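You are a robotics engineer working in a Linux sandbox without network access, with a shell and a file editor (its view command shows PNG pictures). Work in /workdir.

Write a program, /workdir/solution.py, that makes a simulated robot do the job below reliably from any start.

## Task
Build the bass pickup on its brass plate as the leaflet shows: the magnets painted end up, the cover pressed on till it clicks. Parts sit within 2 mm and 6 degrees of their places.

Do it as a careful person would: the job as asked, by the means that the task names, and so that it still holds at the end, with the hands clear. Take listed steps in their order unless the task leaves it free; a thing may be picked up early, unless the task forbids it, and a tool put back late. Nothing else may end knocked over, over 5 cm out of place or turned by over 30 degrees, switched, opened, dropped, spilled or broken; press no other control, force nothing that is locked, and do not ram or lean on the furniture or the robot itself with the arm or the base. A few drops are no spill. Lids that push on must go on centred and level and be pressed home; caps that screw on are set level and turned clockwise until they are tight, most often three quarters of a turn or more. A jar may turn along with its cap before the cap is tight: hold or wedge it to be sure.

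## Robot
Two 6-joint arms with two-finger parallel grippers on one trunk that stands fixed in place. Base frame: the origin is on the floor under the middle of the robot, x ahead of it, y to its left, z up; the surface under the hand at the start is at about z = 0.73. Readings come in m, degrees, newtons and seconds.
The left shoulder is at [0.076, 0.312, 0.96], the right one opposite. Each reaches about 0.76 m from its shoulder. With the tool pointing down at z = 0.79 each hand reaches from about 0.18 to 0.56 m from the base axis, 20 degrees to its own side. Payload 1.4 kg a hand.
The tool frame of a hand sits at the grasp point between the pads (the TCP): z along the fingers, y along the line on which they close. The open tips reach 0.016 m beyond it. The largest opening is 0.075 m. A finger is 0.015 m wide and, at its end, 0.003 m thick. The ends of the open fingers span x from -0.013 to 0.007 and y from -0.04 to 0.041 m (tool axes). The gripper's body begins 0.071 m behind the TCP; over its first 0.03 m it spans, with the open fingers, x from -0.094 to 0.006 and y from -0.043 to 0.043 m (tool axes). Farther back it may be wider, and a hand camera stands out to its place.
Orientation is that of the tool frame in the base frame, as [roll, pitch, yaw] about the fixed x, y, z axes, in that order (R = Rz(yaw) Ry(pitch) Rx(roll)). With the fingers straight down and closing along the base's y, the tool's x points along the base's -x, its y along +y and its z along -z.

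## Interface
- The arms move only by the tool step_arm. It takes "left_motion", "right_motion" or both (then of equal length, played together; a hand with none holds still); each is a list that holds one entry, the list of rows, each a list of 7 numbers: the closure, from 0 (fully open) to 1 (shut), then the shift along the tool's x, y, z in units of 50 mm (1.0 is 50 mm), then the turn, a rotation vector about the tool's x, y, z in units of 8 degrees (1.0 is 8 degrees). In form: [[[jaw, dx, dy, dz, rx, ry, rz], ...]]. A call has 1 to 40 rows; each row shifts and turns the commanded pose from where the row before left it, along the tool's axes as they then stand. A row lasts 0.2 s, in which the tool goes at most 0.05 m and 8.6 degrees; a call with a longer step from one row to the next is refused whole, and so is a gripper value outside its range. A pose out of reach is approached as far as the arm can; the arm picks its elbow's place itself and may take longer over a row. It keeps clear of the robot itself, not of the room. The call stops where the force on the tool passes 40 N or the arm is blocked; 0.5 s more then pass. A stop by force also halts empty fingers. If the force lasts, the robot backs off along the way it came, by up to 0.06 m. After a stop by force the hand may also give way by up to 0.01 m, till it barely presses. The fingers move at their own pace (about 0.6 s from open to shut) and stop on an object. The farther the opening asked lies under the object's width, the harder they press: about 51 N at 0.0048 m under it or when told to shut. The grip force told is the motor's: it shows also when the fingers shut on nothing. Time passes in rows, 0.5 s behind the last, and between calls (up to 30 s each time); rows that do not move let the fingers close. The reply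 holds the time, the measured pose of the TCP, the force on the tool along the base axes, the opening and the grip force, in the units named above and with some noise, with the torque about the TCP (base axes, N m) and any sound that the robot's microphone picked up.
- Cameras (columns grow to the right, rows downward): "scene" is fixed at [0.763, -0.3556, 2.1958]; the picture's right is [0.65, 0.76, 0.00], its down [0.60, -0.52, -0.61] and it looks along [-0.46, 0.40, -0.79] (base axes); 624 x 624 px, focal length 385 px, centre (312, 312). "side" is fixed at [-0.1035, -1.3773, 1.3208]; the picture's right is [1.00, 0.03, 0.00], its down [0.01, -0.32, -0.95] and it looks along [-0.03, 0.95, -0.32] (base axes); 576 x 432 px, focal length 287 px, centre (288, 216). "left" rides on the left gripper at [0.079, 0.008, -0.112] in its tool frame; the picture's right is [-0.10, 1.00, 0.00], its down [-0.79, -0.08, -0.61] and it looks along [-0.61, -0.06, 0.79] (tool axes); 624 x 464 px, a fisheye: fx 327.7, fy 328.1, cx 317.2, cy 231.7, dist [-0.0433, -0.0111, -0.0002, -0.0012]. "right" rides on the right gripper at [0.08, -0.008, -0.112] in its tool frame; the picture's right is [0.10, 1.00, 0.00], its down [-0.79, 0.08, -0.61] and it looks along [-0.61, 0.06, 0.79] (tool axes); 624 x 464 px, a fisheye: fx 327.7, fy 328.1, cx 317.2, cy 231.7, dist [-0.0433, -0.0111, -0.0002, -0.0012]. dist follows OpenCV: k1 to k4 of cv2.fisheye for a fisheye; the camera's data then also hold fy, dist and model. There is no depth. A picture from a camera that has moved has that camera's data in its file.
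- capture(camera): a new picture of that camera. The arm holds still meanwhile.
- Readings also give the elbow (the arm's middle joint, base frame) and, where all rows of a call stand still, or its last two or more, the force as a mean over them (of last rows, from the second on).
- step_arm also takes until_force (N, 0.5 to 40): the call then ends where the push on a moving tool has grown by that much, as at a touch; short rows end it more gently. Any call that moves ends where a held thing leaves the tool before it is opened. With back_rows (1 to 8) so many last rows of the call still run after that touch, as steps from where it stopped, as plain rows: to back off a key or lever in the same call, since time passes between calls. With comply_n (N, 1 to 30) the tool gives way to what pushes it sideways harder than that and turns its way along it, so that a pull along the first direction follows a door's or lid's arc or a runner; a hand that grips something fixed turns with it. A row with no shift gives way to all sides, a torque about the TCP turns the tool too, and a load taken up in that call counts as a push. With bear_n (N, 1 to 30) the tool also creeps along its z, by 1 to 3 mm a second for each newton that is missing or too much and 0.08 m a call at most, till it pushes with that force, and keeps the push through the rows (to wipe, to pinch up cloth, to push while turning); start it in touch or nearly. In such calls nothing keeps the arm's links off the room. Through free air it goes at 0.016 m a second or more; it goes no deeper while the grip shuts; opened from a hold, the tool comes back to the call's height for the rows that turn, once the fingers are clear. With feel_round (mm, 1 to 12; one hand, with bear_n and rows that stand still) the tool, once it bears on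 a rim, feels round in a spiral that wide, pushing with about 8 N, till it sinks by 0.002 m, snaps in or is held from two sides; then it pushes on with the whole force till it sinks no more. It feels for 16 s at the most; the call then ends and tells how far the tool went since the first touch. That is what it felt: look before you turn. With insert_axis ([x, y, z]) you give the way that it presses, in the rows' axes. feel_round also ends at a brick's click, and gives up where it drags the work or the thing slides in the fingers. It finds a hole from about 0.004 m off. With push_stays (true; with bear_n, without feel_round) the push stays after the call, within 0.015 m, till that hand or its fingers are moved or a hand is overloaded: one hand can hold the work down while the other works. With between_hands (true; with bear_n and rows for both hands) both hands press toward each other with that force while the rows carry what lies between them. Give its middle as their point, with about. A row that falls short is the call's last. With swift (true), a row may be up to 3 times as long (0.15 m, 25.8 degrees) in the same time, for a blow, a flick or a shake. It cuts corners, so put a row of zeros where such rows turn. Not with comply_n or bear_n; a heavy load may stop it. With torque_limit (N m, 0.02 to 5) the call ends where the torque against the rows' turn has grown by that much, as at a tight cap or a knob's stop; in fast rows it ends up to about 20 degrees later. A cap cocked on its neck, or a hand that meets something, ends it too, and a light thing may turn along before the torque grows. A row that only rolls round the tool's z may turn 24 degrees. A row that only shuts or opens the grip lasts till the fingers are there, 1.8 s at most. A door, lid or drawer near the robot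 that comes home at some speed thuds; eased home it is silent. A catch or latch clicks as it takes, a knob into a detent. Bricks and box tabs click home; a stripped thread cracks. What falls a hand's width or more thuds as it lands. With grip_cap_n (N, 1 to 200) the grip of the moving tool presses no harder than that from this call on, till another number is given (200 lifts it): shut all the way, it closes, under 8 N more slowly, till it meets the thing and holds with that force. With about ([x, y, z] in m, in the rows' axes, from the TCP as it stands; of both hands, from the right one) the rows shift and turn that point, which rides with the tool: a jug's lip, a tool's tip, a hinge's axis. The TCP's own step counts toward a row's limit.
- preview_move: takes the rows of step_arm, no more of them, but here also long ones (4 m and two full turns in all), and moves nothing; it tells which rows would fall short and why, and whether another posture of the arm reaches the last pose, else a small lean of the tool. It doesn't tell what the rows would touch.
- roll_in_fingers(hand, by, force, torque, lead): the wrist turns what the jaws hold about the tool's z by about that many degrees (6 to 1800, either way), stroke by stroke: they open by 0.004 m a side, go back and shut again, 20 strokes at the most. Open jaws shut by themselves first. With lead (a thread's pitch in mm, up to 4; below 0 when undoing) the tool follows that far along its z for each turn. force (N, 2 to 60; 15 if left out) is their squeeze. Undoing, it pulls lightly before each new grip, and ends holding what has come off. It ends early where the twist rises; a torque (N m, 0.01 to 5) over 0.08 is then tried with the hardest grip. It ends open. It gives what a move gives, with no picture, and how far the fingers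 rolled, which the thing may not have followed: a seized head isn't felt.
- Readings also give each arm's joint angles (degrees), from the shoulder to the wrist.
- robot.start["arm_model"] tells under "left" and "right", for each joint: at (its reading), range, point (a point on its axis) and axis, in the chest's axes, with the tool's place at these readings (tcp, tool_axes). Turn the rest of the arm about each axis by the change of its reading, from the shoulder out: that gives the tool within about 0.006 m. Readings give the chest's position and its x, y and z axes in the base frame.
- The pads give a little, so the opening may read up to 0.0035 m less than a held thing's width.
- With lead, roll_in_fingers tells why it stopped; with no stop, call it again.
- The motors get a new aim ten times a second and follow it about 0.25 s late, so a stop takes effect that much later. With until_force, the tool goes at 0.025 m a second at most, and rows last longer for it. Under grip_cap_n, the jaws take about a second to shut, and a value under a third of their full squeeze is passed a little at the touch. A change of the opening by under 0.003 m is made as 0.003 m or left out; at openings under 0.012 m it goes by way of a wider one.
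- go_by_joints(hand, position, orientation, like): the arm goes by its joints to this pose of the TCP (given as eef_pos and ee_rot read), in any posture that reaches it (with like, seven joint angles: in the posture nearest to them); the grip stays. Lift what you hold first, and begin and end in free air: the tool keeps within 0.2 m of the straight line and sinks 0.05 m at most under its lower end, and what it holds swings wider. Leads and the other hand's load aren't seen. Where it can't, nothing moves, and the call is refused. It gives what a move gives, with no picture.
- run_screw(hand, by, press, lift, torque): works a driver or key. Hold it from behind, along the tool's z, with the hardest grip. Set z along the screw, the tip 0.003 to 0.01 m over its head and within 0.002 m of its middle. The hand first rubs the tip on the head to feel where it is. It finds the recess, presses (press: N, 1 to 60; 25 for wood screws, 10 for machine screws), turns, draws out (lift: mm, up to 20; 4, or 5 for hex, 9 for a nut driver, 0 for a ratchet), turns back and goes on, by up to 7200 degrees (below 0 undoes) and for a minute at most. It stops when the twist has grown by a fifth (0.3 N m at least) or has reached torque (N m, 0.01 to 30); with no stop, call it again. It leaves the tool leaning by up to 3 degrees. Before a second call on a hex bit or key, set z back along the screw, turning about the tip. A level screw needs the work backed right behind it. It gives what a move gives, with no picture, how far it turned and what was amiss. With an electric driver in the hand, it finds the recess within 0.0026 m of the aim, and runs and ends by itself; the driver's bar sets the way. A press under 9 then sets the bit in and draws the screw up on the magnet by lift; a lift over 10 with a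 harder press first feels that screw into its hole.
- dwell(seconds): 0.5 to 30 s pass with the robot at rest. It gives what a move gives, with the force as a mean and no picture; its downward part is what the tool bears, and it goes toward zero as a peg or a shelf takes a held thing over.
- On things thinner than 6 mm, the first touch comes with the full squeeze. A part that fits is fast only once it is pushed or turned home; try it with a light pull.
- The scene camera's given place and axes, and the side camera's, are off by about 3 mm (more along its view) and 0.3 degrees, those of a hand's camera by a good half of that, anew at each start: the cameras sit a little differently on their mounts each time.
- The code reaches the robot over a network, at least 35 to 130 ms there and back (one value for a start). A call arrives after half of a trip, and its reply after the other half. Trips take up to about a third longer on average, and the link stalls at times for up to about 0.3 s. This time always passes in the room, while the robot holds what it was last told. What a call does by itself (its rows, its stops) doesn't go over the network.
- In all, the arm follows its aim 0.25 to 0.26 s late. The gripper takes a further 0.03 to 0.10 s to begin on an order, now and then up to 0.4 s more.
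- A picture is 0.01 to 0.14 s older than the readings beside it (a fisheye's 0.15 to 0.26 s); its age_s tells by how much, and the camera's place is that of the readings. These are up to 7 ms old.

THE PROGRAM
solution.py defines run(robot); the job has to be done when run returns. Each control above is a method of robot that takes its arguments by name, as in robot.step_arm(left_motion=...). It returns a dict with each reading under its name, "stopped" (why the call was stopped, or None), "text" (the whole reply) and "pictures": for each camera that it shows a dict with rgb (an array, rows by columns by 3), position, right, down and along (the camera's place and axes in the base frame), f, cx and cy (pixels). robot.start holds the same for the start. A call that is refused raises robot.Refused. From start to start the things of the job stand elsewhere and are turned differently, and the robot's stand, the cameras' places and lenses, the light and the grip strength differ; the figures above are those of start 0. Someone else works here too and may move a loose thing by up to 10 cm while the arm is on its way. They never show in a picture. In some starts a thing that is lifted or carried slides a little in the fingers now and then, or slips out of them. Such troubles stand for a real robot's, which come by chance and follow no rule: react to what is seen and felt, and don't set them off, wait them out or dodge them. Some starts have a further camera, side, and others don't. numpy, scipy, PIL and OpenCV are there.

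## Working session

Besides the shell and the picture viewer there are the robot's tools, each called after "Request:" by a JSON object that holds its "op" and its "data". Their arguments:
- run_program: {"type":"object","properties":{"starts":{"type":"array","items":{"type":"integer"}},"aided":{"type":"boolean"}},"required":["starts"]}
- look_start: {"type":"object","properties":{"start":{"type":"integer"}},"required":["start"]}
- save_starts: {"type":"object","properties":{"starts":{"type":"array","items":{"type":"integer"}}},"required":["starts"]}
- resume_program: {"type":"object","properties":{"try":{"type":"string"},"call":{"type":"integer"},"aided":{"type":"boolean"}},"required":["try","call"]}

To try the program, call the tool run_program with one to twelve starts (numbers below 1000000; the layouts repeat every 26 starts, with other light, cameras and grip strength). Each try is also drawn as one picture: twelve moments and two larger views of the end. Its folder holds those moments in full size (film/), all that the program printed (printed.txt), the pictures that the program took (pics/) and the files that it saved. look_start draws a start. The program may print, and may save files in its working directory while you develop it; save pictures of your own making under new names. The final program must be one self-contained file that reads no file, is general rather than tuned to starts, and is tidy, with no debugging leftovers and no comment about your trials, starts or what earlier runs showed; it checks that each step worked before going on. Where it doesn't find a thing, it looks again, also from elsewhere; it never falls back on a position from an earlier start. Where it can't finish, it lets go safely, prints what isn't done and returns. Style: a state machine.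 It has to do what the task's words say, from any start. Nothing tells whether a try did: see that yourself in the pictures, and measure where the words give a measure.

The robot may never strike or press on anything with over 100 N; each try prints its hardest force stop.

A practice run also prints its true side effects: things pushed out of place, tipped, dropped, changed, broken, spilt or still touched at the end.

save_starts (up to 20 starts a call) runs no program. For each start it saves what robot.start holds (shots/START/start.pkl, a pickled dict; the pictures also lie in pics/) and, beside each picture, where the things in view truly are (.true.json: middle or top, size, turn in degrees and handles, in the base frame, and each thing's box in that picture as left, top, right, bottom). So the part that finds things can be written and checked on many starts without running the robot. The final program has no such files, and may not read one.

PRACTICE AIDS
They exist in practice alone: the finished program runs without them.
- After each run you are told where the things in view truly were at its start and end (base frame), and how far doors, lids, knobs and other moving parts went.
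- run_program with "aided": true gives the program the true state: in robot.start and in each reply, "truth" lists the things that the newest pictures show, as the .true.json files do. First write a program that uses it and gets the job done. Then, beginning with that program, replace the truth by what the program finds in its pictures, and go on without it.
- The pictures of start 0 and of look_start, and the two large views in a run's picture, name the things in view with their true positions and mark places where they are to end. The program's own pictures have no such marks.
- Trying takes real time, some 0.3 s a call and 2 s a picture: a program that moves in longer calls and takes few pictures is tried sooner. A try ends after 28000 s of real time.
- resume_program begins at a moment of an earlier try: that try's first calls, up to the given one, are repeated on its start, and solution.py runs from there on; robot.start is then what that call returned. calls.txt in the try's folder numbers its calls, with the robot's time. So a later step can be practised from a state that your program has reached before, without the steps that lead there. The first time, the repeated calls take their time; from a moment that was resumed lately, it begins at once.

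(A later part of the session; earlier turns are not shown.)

Request:
{"op": "run_program", "data": {"starts": [142,143,144,145,146,147,148,149,150,151,152,153]}}

```text
start 142: the program ran to its end; ended at 630 s after 427 calls; force stops 0; side effects: none; picture: runs/037_start142/film.png
truly, at the start (base frame, m): wound coil middle [0.56, 0.084, 0.746], turned -84.0 degrees; wound coil middle [0.531, -0.07, 0.746], turned -156.0 degrees; blue pole magnet middle [0.524, 0.197, 0.748], turned -90.0 degrees; red pole magnet middle [0.524, 0.229, 0.749], turned -90.0 degrees; red pole magnet middle [0.476, 0.165, 0.749], turned -90.0 degrees; blue pole magnet middle [0.476, 0.229, 0.748], turned -90.0 degrees; blue pole magnet middle [0.524, 0.165, 0.748], turned -90.0 degrees; red pole magnet middle [0.524, 0.133, 0.749], turned -90.0 degrees; red pole magnet middle [0.476, 0.197, 0.749], turned -90.0 degrees; blue pole magnet middle [0.476, 0.133, 0.748], turned -90.0 degrees; black pickup cover middle [0.448, -0.085, 0.747], turned -87.0 degrees; brass pickup plate middle [0.5, 0.05, 0.743], turned -90.0 degrees; pickup kit board middle [0.5, 0.05, 0.738], turned -90.0 degrees; yellow band t-shirt middle [0.605, 0.514, 0.765], its own corners (two of the hem, then the upper outer ends) [[0.601, 0.433, 0.732], [0.582, 0.509, 0.731], [0.703, 0.53, 0.731], [0.532, 0.453, 0.733]], the middle of its top edge [0.658, 0.606, 0.732], 17% lying open
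truly, at the end (base frame, m): wound coil middle [0.489, 0.05, 0.749], turned -90.0 degrees; wound coil middle [0.51, 0.05, 0.749], turned -90.0 degrees; blue pole magnet middle [0.488, 0.079, 0.751], turned 114.0 degrees; red pole magnet middle [0.488, 0.06, 0.752], turned -109.0 degrees; red pole magnet middle [0.511, 0.041, 0.752], turned -89.0 degrees; blue pole magnet middle [0.511, 0.079, 0.751], turned -104.0 degrees; blue pole magnet middle [0.488, 0.022, 0.751], turned -109.0 degrees; red pole magnet middle [0.489, 0.041, 0.752], turned -109.0 degrees; red pole magnet middle [0.511, 0.06, 0.752], turned 115.0 degrees; blue pole magnet middle [0.511, 0.022, 0.751], turned -79.0 degrees; black pickup cover middle [0.499, 0.05, 0.75], turned -91.0 degrees; pickup kit board middle [0.5, 0.05, 0.738], turned -90.0 degrees; yellow band t-shirt middle [0.605, 0.514, 0.765], its own corners (two of the hem, then the upper outer ends) [[0.601, 0.433, 0.732], [0.582, 0.509, 0.731], [0.703, 0.53, 0.731], [0.532, 0.453, 0.733]], the middle of its top edge [0.658, 0.606, 0.732], 17% lying open; brass pickup plate middle [0.499, 0.05, 0.743], turned -90.0 degrees; orange cloth middle [0.669, -0.364, 0.749], its own corners [[0.575, -0.398, 0.731], [0.646, -0.443, 0.731], [0.696, -0.329, 0.753], [0.62, -0.337, 0.731]], 22% lying open; order board middle [0.495, -0.41, 0.539], turned -90.0 degrees
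The pickup is built, and its cover has clicked.

start 143: the program ran to its end; ended at 586 s after 395 calls; force stops 0; side effects: none; picture: runs/037_start143/film.png
truly, at the start (base frame, m): wound coil middle [0.583, -0.145, 0.746], turned -98.0 degrees; wound coil middle [0.426, -0.234, 0.746], turned 104.0 degrees; blue pole magnet middle [0.524, 0.047, 0.748], turned -90.0 degrees; red pole magnet middle [0.524, 0.079, 0.749], turned -90.0 degrees; red pole magnet middle [0.476, 0.015, 0.749], turned -90.0 degrees; blue pole magnet middle [0.476, 0.079, 0.748], turned -90.0 degrees; blue pole magnet middle [0.524, 0.015, 0.748], turned -90.0 degrees; red pole magnet middle [0.524, -0.017, 0.749], turned -90.0 degrees; red pole magnet middle [0.476, 0.047, 0.749], turned -90.0 degrees; black pickup cover middle [0.449, -0.334, 0.743], turned 168.0 degrees; brass pickup plate middle [0.5, -0.1, 0.743], turned -90.0 degrees; pickup kit board middle [0.5, -0.1, 0.738], turned -90.0 degrees; yellow band t-shirt middle [0.605, 0.364, 0.765], its own corners (two of the hem, then the upper outer ends) [[0.6, 0.283, 0.732], [0.582, 0.359, 0.731], [0.703, 0.38, 0.731], [0.532, 0.303, 0.733]], the middle of its top edge [0.658, 0.456, 0.732], 17% lying open
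truly, at the end (base frame, m): wound coil middle [0.51, -0.1, 0.749], turned -90.0 degrees; wound coil middle [0.488, -0.1, 0.749], turned -90.0 degrees; blue pole magnet middle [0.487, -0.071, 0.751], turned -108.0 degrees; red pole magnet middle [0.487, -0.09, 0.752], turned -109.0 degrees; red pole magnet middle [0.51, -0.109, 0.752], turned -90.0 degrees; blue pole magnet middle [0.51, -0.071, 0.751], turned -115.0 degrees; blue pole magnet middle [0.488, -0.128, 0.751], turned -90.0 degrees; red pole magnet middle [0.488, -0.109, 0.752], turned -89.0 degrees; red pole magnet middle [0.51, -0.09, 0.752], turned -88.0 degrees; blue pole magnet middle [0.51, -0.128, 0.751], turned -93.0 degrees; black pickup cover middle [0.499, -0.1, 0.75], turned 90.0 degrees; yellow band t-shirt middle [0.605, 0.364, 0.765], its own corners (two of the hem, then the upper outer ends) [[0.6, 0.283, 0.732], [0.582, 0.359, 0.731], [0.703, 0.38, 0.731], [0.532, 0.303, 0.733]], the middle of its top edge [0.658, 0.456, 0.732], 17% lying open; brass pickup plate middle [0.499, -0.1, 0.743], turned -90.0 degrees; pickup kit board middle [0.498, -0.1, 0.738], turned -90.0 degrees; white order box left side middle [0.411, -0.232, 0.536], turned to 0.0 degrees (shut 90.0, open 0.0); orange pick tin middle [0.45, -0.56, 0.552], turned -95.0 degrees
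truly, parts that move: white order box left side turns from 90 (shut) to 0 (open) degrees: 0 at the start, 0 to 0 on the way, 0 at the end
The pickup is built, and its cover has clicked.

start 144: the program ran to its end; ended at 654 s after 417 calls; force stops 0; side effects: none; picture: runs/037_start144/film.png
truly, at the start (base frame, m): wound coil middle [0.659, -0.155, 0.744], turned 27.0 degrees; wound coil middle [0.408, -0.086, 0.737], turned 74.0 degrees; blue pole magnet middle [0.574, 0.197, 0.748], turned -90.0 degrees; red pole magnet middle [0.574, 0.229, 0.749], turned -90.0 degrees; red pole magnet middle [0.526, 0.165, 0.749], turned -90.0 degrees; blue pole magnet middle [0.526, 0.229, 0.748], turned -90.0 degrees; blue pole magnet middle [0.574, 0.165, 0.748], turned -90.0 degrees; red pole magnet middle [0.574, 0.133, 0.749], turned -90.0 degrees; red pole magnet middle [0.526, 0.197, 0.749], turned -90.0 degrees; blue pole magnet middle [0.526, 0.133, 0.748], turned -90.0 degrees; black pickup cover middle [0.552, -0.183, 0.743], turned -9.0 degrees
truly, at the end (base frame, m): wound coil middle [0.538, 0.052, 0.749], turned -90.0 degrees; wound coil middle [0.559, 0.052, 0.749], turned 90.0 degrees; red pole magnet middle [0.537, 0.061, 0.752], turned -109.0 degrees; red pole magnet middle [0.56, 0.042, 0.752], turned -90.0 degrees; blue pole magnet middle [0.537, 0.023, 0.751], turned -104.0 degrees; red pole magnet middle [0.537, 0.042, 0.752], turned 28.0 degrees; red pole magnet middle [0.56, 0.061, 0.752], turned -91.0 degrees; blue pole magnet middle [0.559, 0.023, 0.751], turned -91.0 degrees; black pickup cover middle [0.548, 0.052, 0.75], turned 90.0 degrees; pickup kit board middle [0.548, 0.051, 0.738], turned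 -90.0 degrees; brass pickup plate middle [0.548, 0.052, 0.743], turned -90.0 degrees; yellow band t-shirt middle [0.655, 0.514, 0.765], its own corners (two of the hem, then the upper outer ends) [[0.651, 0.433, 0.732], [0.632, 0.509, 0.731], [0.753, 0.53, 0.731], [0.582, 0.453, 0.733]], the middle of its top edge [0.708, 0.606, 0.732], 17% lying open
The pickup is built, and its cover has clicked.

start 145: the program ran to its end; ended at 658 s after 419 calls; force stops 0; side effects: none; picture: runs/037_start145/film.png
truly, at the start (base frame, m): wound coil middle [0.462, 0.134, 0.746], turned 3.0 degrees; wound coil middle [0.56, -0.135, 0.746], turned -95.0 degrees; red pole magnet middle [0.526, 0.115, 0.749], turned -90.0 degrees; blue pole magnet middle [0.526, 0.179, 0.748], turned -90.0 degrees; red pole magnet middle [0.526, 0.147, 0.749], turned -90.0 degrees; black pickup cover middle [0.472, -0.177, 0.747], turned -134.0 degrees; brass pickup plate middle [0.55, 0.0, 0.743], turned -90.0 degrees; pickup kit board middle [0.55, 0.0, 0.738], turned -90.0 degrees
truly, at the end (base frame, m): wound coil middle [0.559, 0.003, 0.749], turned -90.0 degrees; blue pole magnet middle [0.537, 0.031, 0.751], turned -107.0 degrees; red pole magnet middle [0.537, 0.012, 0.752], turned -107.0 degrees; red pole magnet middle [0.559, -0.007, 0.752], turned -85.0 degrees; blue pole magnet middle [0.559, 0.032, 0.751], turned -91.0 degrees; blue pole magnet middle [0.537, -0.026, 0.751], turned -91.0 degrees; red pole magnet middle [0.537, -0.007, 0.752], turned -87.0 degrees; red pole magnet middle [0.559, 0.012, 0.752], turned -89.0 degrees; blue pole magnet middle [0.559, -0.025, 0.751], turned -89.0 degrees; black pickup cover middle [0.548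, 0.002, 0.75], turned -90.0 degrees; yellow band t-shirt middle [0.655, 0.464, 0.765], its own corners (two of the hem, then the upper outer ends) [[0.65, 0.383, 0.732], [0.632, 0.459, 0.731], [0.753, 0.48, 0.731], [0.582, 0.403, 0.733]], the middle of its top edge [0.708, 0.556, 0.732], 17% lying open; pickup kit board middle [0.548, 0.002, 0.738], turned -90.0 degrees
Setback: stopped in row 10 (left hand): the arm was blocked (hand on something outside); the commanded pose is now the measured one.
The pickup is built, and its cover has clicked.

start 146: the program ran to its end; ended at 723 s after 498 calls; force stops 0; side effects: none; picture: runs/037_start146/film.png
truly, at the start (base frame, m): wound coil middle [0.642, 0.195, 0.746], turned 88.0 degrees; wound coil middle [0.597, -0.221, 0.743], turned 17.0 degrees; blue pole magnet middle [0.574, 0.147, 0.748], turned -90.0 degrees; red pole magnet middle [0.574, 0.179, 0.749], turned -90.0 degrees; blue pole magnet middle [0.526, 0.179, 0.748], turned -90.0 degrees; blue pole magnet middle [0.574, 0.115, 0.748], turned -90.0 degrees; red pole magnet middle [0.526, 0.147, 0.749], turned -90.0 degrees; black pickup cover middle [0.468, -0.15, 0.747], turned 96.0 degrees; brass pickup plate middle [0.55, 0.0, 0.743], turned -90.0 degrees; pickup kit board middle [0.55, 0.0, 0.738], turned -90.0 degrees; yellow band t-shirt middle [0.655, 0.464, 0.765], its own corners (two of the hem, then the upper outer ends) [[0.65, 0.383, 0.732], [0.632, 0.459, 0.731], [0.753, 0.48, 0.731], [0.582, 0.403, 0.733]], the middle of its top edge [0.708, 0.556, 0.732], 17% lying open
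truly, at the end (base frame, m): wound coil middle [0.537, 0.003, 0.749], turned 90.0 degrees; blue pole magnet middle [0.537, 0.032, 0.751], turned -110.0 degrees; red pole magnet middle [0.537, 0.012, 0.752], turned -109.0 degrees; red pole magnet middle [0.559, -0.007, 0.752], turned -92.0 degrees; blue pole magnet middle [0.559, 0.031, 0.751], turned -92.0 degrees; blue pole magnet middle [0.537, -0.026, 0.751], turned -91.0 degrees; red pole magnet middle [0.536, -0.007, 0.752], turned -100.0 degrees; red pole magnet middle [0.559, 0.012, 0.752], turned -94.0 degrees; blue pole magnet middle [0.559, -0.026, 0.751], turned -101.0 degrees; black pickup cover middle [0.548, 0.002, 0.75], turned 90.0 degrees; yellow band t-shirt middle [0.655, 0.464, 0.765], its own corners (two of the hem, then the upper outer ends) [[0.65, 0.383, 0.732], [0.632, 0.459, 0.731], [0.753, 0.48, 0.731], [0.582, 0.403, 0.733]], the middle of its top edge [0.708, 0.556, 0.732], 17% lying open; orange pick tin middle [0.5, -0.46, 0.552], turned -95.0 degrees; pickup kit board middle [0.548, 0.002, 0.738], turned -90.0 degrees; brass pickup plate middle [0.548, 0.002, 0.743], turned -90.0 degrees
Setback: a pose was out of reach.
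Setback: the grip on the coil part is amiss.
The pickup is built, and its cover has clicked.

start 147: the program ran to its end; ended at 775 s after 483 calls; force stops 0; side effects: none; picture: runs/037_start147/film.png
truly, at the start (base frame, m): wound coil middle [0.655, 0.057, 0.744], turned -52.0 degrees; wound coil middle [0.522, -0.127, 0.746], turned 141.0 degrees; red pole magnet middle [0.526, 0.115, 0.749], turned -90.0 degrees; red pole magnet middle [0.526, 0.147, 0.749], turned -90.0 degrees; black pickup cover middle [0.562, -0.233, 0.744], turned -22.0 degrees; brass pickup plate middle [0.55, 0.0, 0.743], turned -90.0 degrees; pickup kit board middle [0.55, 0.0, 0.738], turned -90.0 degrees
truly, at the end (base frame, m): wound coil middle [0.536, 0.002, 0.749], turned -90.0 degrees; wound coil middle [0.558, 0.002, 0.749], turned -90.0 degrees; blue pole magnet middle [0.536, 0.031, 0.751], turned -111.0 degrees; red pole magnet middle [0.536, 0.012, 0.752], turned -93.0 degrees; red pole magnet middle [0.558, -0.007, 0.752], turned -79.0 degrees; blue pole magnet middle [0.559, 0.031, 0.751], turned -94.0 degrees; blue pole magnet middle [0.536, -0.026, 0.751], turned -97.0 degrees; red pole magnet middle [0.536, -0.008, 0.752], turned -102.0 degrees; red pole magnet middle [0.558, 0.012, 0.752], turned -84.0 degrees; blue pole magnet middle [0.558, -0.026, 0.751], turned -91.0 degrees; black pickup cover middle [0.547, 0.002, 0.75], turned 90.0 degrees; yellow band t-shirt middle [0.655, 0.464, 0.765], its own corners (two of the hem, then the upper outer ends) [[0.65, 0.383, 0.732], [0.632, 0.459, 0.731], [0.753, 0.48, 0.731], [0.582, 0.403, 0.733]], the middle of its top edge [0.708, 0.556, 0.732], 17% lying open; pickup kit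 board middle [0.547, 0.002, 0.738], turned -90.0 degrees
Setback: stopped in row 4 (right hand): the held thing left the tool; the commanded pose is now the measured one.
Setback: stopped in row 17 (right hand): the held thing left the tool; the commanded pose is now the measured one.
Setback: stopped in row 10 (right hand): the arm was blocked (hand on something outside); the commanded pose is now the measured one.
The pickup is built, and its cover has clicked.

start 148: the program ran to its end; ended at 567 s after 384 calls; force stops 0; side effects: none; picture: runs/037_start148/film.png
truly, at the start (base frame, m): wound coil middle [0.602, -0.045, 0.744], turned -114.0 degrees; wound coil middle [0.542, -0.193, 0.746], turned -75.0 degrees; blue pole magnet middle [0.524, 0.147, 0.748], turned -90.0 degrees; red pole magnet middle [0.524, 0.179, 0.749], turned -90.0 degrees; red pole magnet middle [0.476, 0.115, 0.749], turned -90.0 degrees; blue pole magnet middle [0.476, 0.179, 0.748], turned -90.0 degrees; blue pole magnet middle [0.524, 0.115, 0.748], turned -90.0 degrees; red pole magnet middle [0.524, 0.083, 0.749], turned -90.0 degrees; red pole magnet middle [0.476, 0.147, 0.749], turned -90.0 degrees; blue pole magnet middle [0.476, 0.083, 0.748], turned -90.0 degrees; black pickup cover middle [0.442, -0.227, 0.745], turned -90.0 degrees; brass pickup plate middle [0.5, 0.0, 0.743], turned -90.0 degrees; pickup kit board middle [0.5, 0.0, 0.738], turned -90.0 degrees; yellow band t-shirt middle [0.605, 0.464, 0.765], its own corners (two of the hem, then the upper outer ends) [[0.6, 0.383, 0.732], [0.582, 0.459, 0.731], [0.703, 0.48, 0.731], [0.532, 0.403, 0.733]], the middle of its top edge [0.658, 0.556, 0.732], 17% lying open
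truly, at the end (base frame, m): wound coil middle [0.49, 0.003, 0.749], turned 90.0 degrees; blue pole magnet middle [0.489, 0.032, 0.751], turned 116.0 degrees; red pole magnet middle [0.489, 0.012, 0.752], turned -85.0 degrees; red pole magnet middle [0.512, -0.006, 0.752], turned -89.0 degrees; blue pole magnet middle [0.512, 0.032, 0.751], turned 115.0 degrees; blue pole magnet middle [0.489, -0.025, 0.751], turned -86.0 degrees; red pole magnet middle [0.49, -0.007, 0.752], turned -88.0 degrees; red pole magnet middle [0.512, 0.013, 0.752], turned -88.0 degrees; blue pole magnet middle [0.512, -0.025, 0.751], turned -87.0 degrees; black pickup cover middle [0.501, 0.003, 0.75], turned -91.0 degrees; yellow band t-shirt middle [0.605, 0.464, 0.765], its own corners (two of the hem, then the upper outer ends) [[0.6, 0.383, 0.732], [0.582, 0.459, 0.731], [0.703, 0.48, 0.731], [0.532, 0.403, 0.733]], the middle of its top edge [0.658, 0.556, 0.732], 17% lying open; pickup kit board middle [0.5, 0.002, 0.738], turned -90.0 degrees; orange cloth middle [0.669, -0.414, 0.749], its own corners [[0.575, -0.448, 0.731], [0.646, -0.493, 0.731], [0.696, -0.379, 0.753], [0.62, -0.387, 0.731]], 22% lying open; brass pickup plate middle [0.501, 0.003, 0.743], turned -90.0 degrees
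The pickup is built, and its cover has clicked.

start 149: the program ran to its end; ended at 828 s after 531 calls; force stops 0; side effects: none; picture: runs/037_start149/film.png
truly, at the start (base frame, m): wound coil middle [0.604, -0.138, 0.744], turned 136.0 degrees; wound coil middle [0.501, -0.211, 0.746], turned -44.0 degrees; blue pole magnet middle [0.524, 0.097, 0.748], turned -90.0 degrees; red pole magnet middle [0.524, 0.129, 0.749], turned -90.0 degrees; red pole magnet middle [0.476, 0.065, 0.749], turned -90.0 degrees; blue pole magnet middle [0.476, 0.129, 0.748], turned -90.0 degrees; blue pole magnet middle [0.524, 0.065, 0.748], turned -90.0 degrees; red pole magnet middle [0.524, 0.033, 0.749], turned -90.0 degrees; red pole magnet middle [0.476, 0.097, 0.749], turned -90.0 degrees; blue pole magnet middle [0.476, 0.033, 0.748], turned -90.0 degrees; black pickup cover middle [0.407, -0.271, 0.744], turned -95.0 degrees; yellow band t-shirt middle [0.605, 0.414, 0.765], its own corners (two of the hem, then the upper outer ends) [[0.6, 0.333, 0.732], [0.582, 0.409, 0.731], [0.703, 0.43, 0.731], [0.532, 0.353, 0.733]], the middle of its top edge [0.658, 0.506, 0.732], 17% lying open
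truly, at the end (base frame, m): wound coil middle [0.507, -0.046, 0.749], turned -90.0 degrees; wound coil middle [0.484, -0.046, 0.749], turned 89.0 degrees; blue pole magnet middle [0.485, -0.017, 0.751], turned -91.0 degrees; red pole magnet middle [0.484, -0.036, 0.752], turned -86.0 degrees; red pole magnet middle [0.507, -0.055, 0.752], turned -110.0 degrees; blue pole magnet middle [0.507, -0.018, 0.751], turned -91.0 degrees; blue pole magnet middle [0.484, -0.074, 0.751], turned -111.0 degrees; red pole magnet middle [0.485, -0.055, 0.752], turned -90.0 degrees; red pole magnet middle [0.507, -0.037, 0.752], turned -92.0 degrees; blue pole magnet middle [0.506, -0.074, 0.751], turned -89.0 degrees; black pickup cover middle [0.495, -0.046, 0.75], turned -90.0 degrees; yellow band t-shirt middle [0.605, 0.414, 0.765], its own corners (two of the hem, then the upper outer ends) [[0.6, 0.333, 0.732], [0.582, 0.409, 0.731], [0.703, 0.43, 0.731], [0.532, 0.353, 0.733]], the middle of its top edge [0.658, 0.506, 0.732], 17% lying open; brass pickup plate middle [0.495, -0.046, 0.743], turned -91.0 degrees; pickup kit board middle [0.495, -0.046, 0.738], turned -91.0 degrees; orange cloth middle [0.669, -0.464, 0.749], its own corners [[0.575, -0.498, 0.731], [0.646, -0.543, 0.731], [0.696, -0.429, 0.753], [0.62, -0.437, 0.731]], 22% lying open
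Setback: a pose was out of reach.
Setback: a pose was out of reach.
Setback: a pose was out of reach.
Setback: the grip on the coil part is amiss.
The pickup is built, and its cover has clicked.

start 150: the program ran to its end; ended at 704 s after 460 calls; force stops 0; side effects: none; picture: runs/037_start150/film.png
truly, at the start (base frame, m): wound coil middle [0.456, 0.086, 0.746], turned 53.0 degrees; wound coil middle [0.536, -0.272, 0.742], turned -4.0 degrees; blue pole magnet middle [0.574, 0.097, 0.748], turned -90.0 degrees; red pole magnet middle [0.574, 0.129, 0.749], turned -90.0 degrees; red pole magnet middle [0.526, 0.065, 0.749], turned -90.0 degrees; blue pole magnet middle [0.526, 0.129, 0.748], turned -90.0 degrees; blue pole magnet middle [0.574, 0.065, 0.748], turned -90.0 degrees; red pole magnet middle [0.574, 0.033, 0.749], turned -90.0 degrees; red pole magnet middle [0.526, 0.097, 0.749], turned -90.0 degrees; blue pole magnet middle [0.526, 0.033, 0.748], turned -90.0 degrees; black pickup cover middle [0.498, -0.185, 0.747], turned -87.0 degrees; brass pickup plate middle [0.55, -0.05, 0.743], turned -90.0 degrees; pickup kit board middle [0.55, -0.05, 0.738], turned -90.0 degrees; yellow band t-shirt middle [0.655, 0.414, 0.765], its own corners (two of the hem, then the upper outer ends) [[0.65, 0.333, 0.732], [0.632, 0.409, 0.731], [0.753, 0.43, 0.731], [0.582, 0.353, 0.733]], the middle of its top edge [0.708, 0.506, 0.732], 17% lying open
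truly, at the end (base frame, m): wound coil middle [0.536, -0.052, 0.749], turned -90.0 degrees; wound coil middle [0.558, -0.052, 0.749], turned 90.0 degrees; blue pole magnet middle [0.536, -0.023, 0.751], turned -91.0 degrees; red pole magnet middle [0.535, -0.042, 0.752], turned -90.0 degrees; red pole magnet middle [0.558, -0.061, 0.752], turned -87.0 degrees; blue pole magnet middle [0.558, -0.023, 0.751], turned -91.0 degrees; blue pole magnet middle [0.535, -0.08, 0.751], turned -91.0 degrees; red pole magnet middle [0.535, -0.061, 0.752], turned -84.0 degrees; red pole magnet middle [0.558, -0.042, 0.752], turned -89.0 degrees; blue pole magnet middle [0.558, -0.08, 0.751], turned -89.0 degrees; black pickup cover middle [0.547, -0.052, 0.75], turned -90.0 degrees; yellow band t-shirt middle [0.655, 0.414, 0.765], its own corners (two of the hem, then the upper outer ends) [[0.65, 0.333, 0.732], [0.632, 0.409, 0.731], [0.753, 0.43, 0.731], [0.582, 0.353, 0.733]], the middle of its top edge [0.708, 0.506, 0.732], 17% lying open; brass pickup plate middle [0.547, -0.052, 0.743], turned -90.0 degrees; pickup kit board middle [0.547, -0.051, 0.738], turned -90.0 degrees; orange pick tin middle [0.5, -0.51, 0.552], turned -95.0 degrees
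Setback: a pose was out of reach.
Setback: the grip on the coil part is amiss.
The pickup is built, and its cover has clicked.

start 151: the program ran to its end; ended at 574 s after 391 calls; force stops 0; side effects: none; picture: runs/037_start151/film.png
truly, at the start (base frame, m): wound coil middle [0.578, -0.104, 0.746], turned 87.0 degrees; wound coil middle [0.51, -0.235, 0.746], turned -95.0 degrees; blue pole magnet middle [0.524, 0.047, 0.748], turned -90.0 degrees; red pole magnet middle [0.524, 0.079, 0.749], turned -90.0 degrees; red pole magnet middle [0.476, 0.015, 0.749], turned -90.0 degrees; blue pole magnet middle [0.476, 0.079, 0.748], turned -90.0 degrees; blue pole magnet middle [0.524, 0.015, 0.748], turned -90.0 degrees; red pole magnet middle [0.524, -0.017, 0.749], turned -90.0 degrees; red pole magnet middle [0.476, 0.047, 0.749], turned -90.0 degrees; blue pole magnet middle [0.476, -0.017, 0.748], turned -90.0 degrees; black pickup cover middle [0.419, -0.303, 0.746], turned 68.0 degrees; yellow band t-shirt middle [0.605, 0.364, 0.765], its own corners (two of the hem, then the upper outer ends) [[0.6, 0.283, 0.732], [0.582, 0.359, 0.731], [0.703, 0.38, 0.731], [0.532, 0.303, 0.733]], the middle of its top edge [0.658, 0.456, 0.732], 17% lying open; brass pickup plate middle [0.5, -0.1, 0.743], turned -90.0 degrees; pickup kit board middle [0.5, -0.1, 0.738], turned -90.0 degrees
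truly, at the end (base frame, m): wound coil middle [0.51, -0.101, 0.749], turned 90.0 degrees; wound coil middle [0.488, -0.101, 0.749], turned 90.0 degrees; blue pole magnet middle [0.487, -0.073, 0.751], turned -91.0 degrees; red pole magnet middle [0.488, -0.091, 0.752], turned -88.0 degrees; red pole magnet middle [0.51, -0.11, 0.752], turned -89.0 degrees; blue pole magnet middle [0.51, -0.073, 0.751], turned -112.0 degrees; blue pole magnet middle [0.487, -0.13, 0.751], turned -90.0 degrees; red pole magnet middle [0.487, -0.111, 0.752], turned -89.0 degrees; red pole magnet middle [0.51, -0.092, 0.752], turned -89.0 degrees; blue pole magnet middle [0.51, -0.129, 0.751], turned 41.0 degrees; black pickup cover middle [0.498, -0.101, 0.75], turned -90.0 degrees; yellow band t-shirt middle [0.605, 0.364, 0.765], its own corners (two of the hem, then the upper outer ends) [[0.6, 0.283, 0.732], [0.582, 0.359, 0.731], [0.703, 0.38, 0.731], [0.532, 0.303, 0.733]], the middle of its top edge [0.658, 0.456, 0.732], 17% lying open; brass pickup plate middle [0.498, -0.101, 0.743], turned -90.0 degrees; pickup kit board middle [0.499, -0.101, 0.738], turned -90.0 degrees; orange cloth middle [0.669, -0.514, 0.749], its own corners [[0.575, -0.548, 0.731], [0.646, -0.593, 0.731], [0.696, -0.479, 0.753], [0.619, -0.487, 0.731]], 22% lying open
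The pickup is built, and its cover has clicked.

start 152: the program ran to its end; ended at 591 s after 381 calls; force stops 0; side effects: none; picture: runs/037_start152/film.png
truly, at the start (base frame, m): wound coil middle [0.638, -0.033, 0.746], turned 45.0 degrees; wound coil middle [0.517, -0.114, 0.746], turned 86.0 degrees; blue pole magnet middle [0.574, 0.147, 0.748], turned -90.0 degrees; red pole magnet middle [0.574, 0.179, 0.749], turned -90.0 degrees; red pole magnet middle [0.526, 0.115, 0.749], turned -90.0 degrees; blue pole magnet middle [0.526, 0.179, 0.748], turned -90.0 degrees; blue pole magnet middle [0.574, 0.115, 0.748], turned -90.0 degrees; red pole magnet middle [0.574, 0.083, 0.749], turned -90.0 degrees; red pole magnet middle [0.526, 0.147, 0.749], turned -90.0 degrees; blue pole magnet middle [0.526, 0.083, 0.748], turned -90.0 degrees; black pickup cover middle [0.498, -0.223, 0.745], turned -77.0 degrees; pickup kit board middle [0.55, 0.0, 0.738], turned -90.0 degrees; brass pickup plate middle [0.55, 0.0, 0.743], turned -90.0 degrees
truly, at the end (base frame, m): wound coil middle [0.536, 0.002, 0.749], turned 90.0 degrees; blue pole magnet middle [0.537, 0.031, 0.751], turned -110.0 degrees; red pole magnet middle [0.537, 0.012, 0.752], turned -109.0 degrees; red pole magnet middle [0.559, -0.008, 0.752], turned -83.0 degrees; blue pole magnet middle [0.559, 0.03, 0.751], turned -91.0 degrees; blue pole magnet middle [0.537, -0.027, 0.751], turned -94.0 degrees; red pole magnet middle [0.537, -0.007, 0.752], turned -79.0 degrees; red pole magnet middle [0.559, 0.012, 0.752], turned -95.0 degrees; blue pole magnet middle [0.559, -0.027, 0.751], turned -90.0 degrees; black pickup cover middle [0.548, 0.002, 0.75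], turned 90.0 degrees; yellow band t-shirt middle [0.655, 0.464, 0.765], its own corners (two of the hem, then the upper outer ends) [[0.65, 0.383, 0.732], [0.632, 0.459, 0.731], [0.753, 0.48, 0.731], [0.582, 0.403, 0.733]], the middle of its top edge [0.708, 0.556, 0.732], 17% lying open; orange pick tin middle [0.5, -0.46, 0.552], turned -95.0 degrees; pickup kit board middle [0.548, 0.002, 0.738], turned -90.0 degrees
Setback: stopped in row 9 (left hand): the arm was blocked (hand on something outside); the commanded pose is now the measured one.
The pickup is built, and its cover has clicked.

start 153: the program ran to its end; ended at 666 s after 453 calls; force stops 0; side effects: none; picture: runs/037_start153/film.png
truly, at the start (base frame, m): wound coil middle [0.59, -0.173, 0.741], turned 11.0 degrees; wound coil middle [0.46, -0.174, 0.737], turned 178.0 degrees; blue pole magnet middle [0.524, 0.197, 0.748], turned -90.0 degrees; red pole magnet middle [0.524, 0.229, 0.749], turned -90.0 degrees; red pole magnet middle [0.476, 0.165, 0.749], turned -90.0 degrees; blue pole magnet middle [0.476, 0.229, 0.748], turned -90.0 degrees; blue pole magnet middle [0.524, 0.165, 0.748], turned -90.0 degrees; red pole magnet middle [0.524, 0.133, 0.749], turned -90.0 degrees; red pole magnet middle [0.476, 0.197, 0.749], turned -90.0 degrees; blue pole magnet middle [0.476, 0.133, 0.748], turned -90.0 degrees; black pickup cover middle [0.464, -0.079, 0.747], turned 0.0 degrees; orange cloth middle [0.669, -0.364, 0.749], its own corners [[0.575, -0.398, 0.731], [0.646, -0.443, 0.731], [0.696, -0.329, 0.753], [0.62, -0.337, 0.731]], 22% lying open; orange pick tin middle [0.45, -0.41, 0.552], turned -95.0 degrees; order board middle [0.495, -0.41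, 0.539], turned -90.0 degrees; blue pickup box middle [0.537, -0.41, 0.554], turned -87.0 degrees
truly, at the end (base frame, m): wound coil middle [0.49, 0.055, 0.749], turned 91.0 degrees; wound coil middle [0.512, 0.055, 0.749], turned -89.0 degrees; blue pole magnet middle [0.489, 0.084, 0.751], turned 113.0 degrees; red pole magnet middle [0.49, 0.065, 0.752], turned -108.0 degrees; red pole magnet middle [0.512, 0.046, 0.752], turned -86.0 degrees; blue pole magnet middle [0.512, 0.084, 0.751], turned 102.0 degrees; blue pole magnet middle [0.49, 0.027, 0.751], turned -110.0 degrees; red pole magnet middle [0.49, 0.046, 0.752], turned -110.0 degrees; red pole magnet middle [0.512, 0.065, 0.752], turned 111.0 degrees; blue pole magnet middle [0.512, 0.027, 0.751], turned -81.0 degrees; black pickup cover middle [0.501, 0.055, 0.75], turned -89.0 degrees; pickup kit board middle [0.5, 0.055, 0.738], turned -90.0 degrees; orange pick tin middle [0.45, -0.41, 0.552], turned -95.0 degrees; yellow band t-shirt middle [0.605, 0.514, 0.765], its own corners (two of the hem, then the upper outer ends) [[0.601, 0.433, 0.732], [0.582, 0.509, 0.731], [0.703, 0.53, 0.731], [0.532, 0.453, 0.733]], the middle of its top edge [0.658, 0.606, 0.732], 17% lying open; brass pickup plate middle [0.501, 0.055, 0.743], turned -90.0 degrees; orange cloth middle [0.669, -0.364, 0.749], its own corners [[0.575, -0.398, 0.731], [0.646, -0.443, 0.731], [0.696, -0.329, 0.753], [0.62, -0.337, 0.731]], 22% lying open
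truly, parts that move: white order box inner wall turns from 90 (shut) to 0 (open) degrees: 0 at the start, 0 to 0 on the way, 0 at the end
Setback: the grip on the coil part is amiss.
Setback: stopped in row 12 (right hand): the held thing left the tool; the commanded pose is now the measured one.
The pickup is built, and its cover has clicked.
```

```bash
cd /workdir; cp solution.py dev/final_v2.py; cat dev/end.py; python3 dev/end.py 037
```

```text
"""contact sheet of the picture taken after the cover's release: RUNPREFIX"""
import sys,glob,cv2,numpy as np,os
ims=[]
for d in sorted(glob.glob('/workdir/runs/%s_*'%sys.argv[1])):
    f=sorted(p for p in glob.glob(d+'/pics/*.png'))[-3]
    im=cv2.imread(f)[::-1,::-1][120:400,150:470].copy(); cv2.putText(im,d[-3:]+' '+os.path.basename(f)[:-4],(4,16),0,.5,(255,255,255),1); ims.append(im)
while len(ims)%4: ims.append(ims[0]*0)
cv2.imwrite('/tmp/p.png',np.vstack([np.hstack(ims[i:i+4]) for i in range(0,len(ims),4)]))
```

View /tmp/p.png

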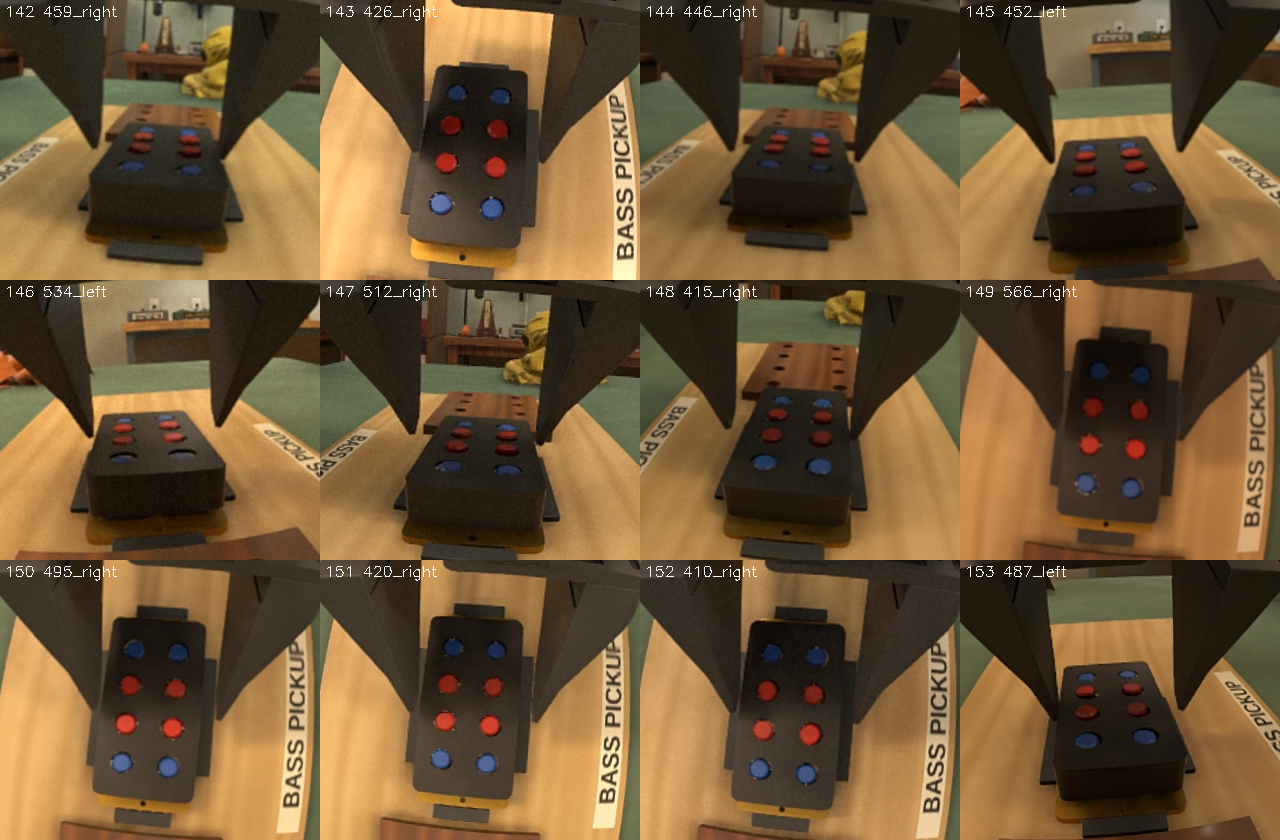

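```bash
cd /workdir; ls runs/037_start145; for s in 145 147 152; do echo == $s; tail -n 14 runs/037_start$s/calls.txt | cut -c1-260; done; cat runs/037_start145/printed.txt
```

```text
calls.txt
film
film.png
pics
printed.txt
solution.py
== 145
406 622.4 s step_arm
407 626.2 s step_arm
408 630.1 s step_arm
409 634.1 s step_arm
410 635.2 s dwell
411 635.4 s capture
412 638.7 s step_arm
413 639.8 s dwell
414 640.0 s capture
415 642.9 s step_arm
416 646.1 s step_arm
417 648.5 s step_arm
418 653.7 s step_arm
419 657.6 s step_arm
== 147
470 749.7 s step_arm
471 753.7 s step_arm
472 754.7 s dwell
473 754.8 s capture
474 758.3 s step_arm
475 759.4 s dwell
476 759.4 s capture
477 762.2 s step_arm
478 765.6 s step_arm
479 768.7 s step_arm
480 769.6 s step_arm
481 770.6 s step_arm
482 771.4 s step_arm
483 775.2 s step_arm
== 152
368 564.2 s step_arm
369 569.4 s step_arm
370 570.5 s dwell
371 570.7 s capture
372 573.5 s step_arm
373 574.6 s dwell
374 574.8 s capture
375 577.8 s step_arm
376 581.0 s step_arm
377 584.2 s step_arm
378 585.2 s step_arm
379 586.2 s step_arm
380 587.0 s step_arm
381 590.9 s step_arm
Setback: stopped in row 10 (left hand): the arm was blocked (hand on something outside); the commanded pose is now the measured one.
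The pickup is built, and its cover has clicked.
```

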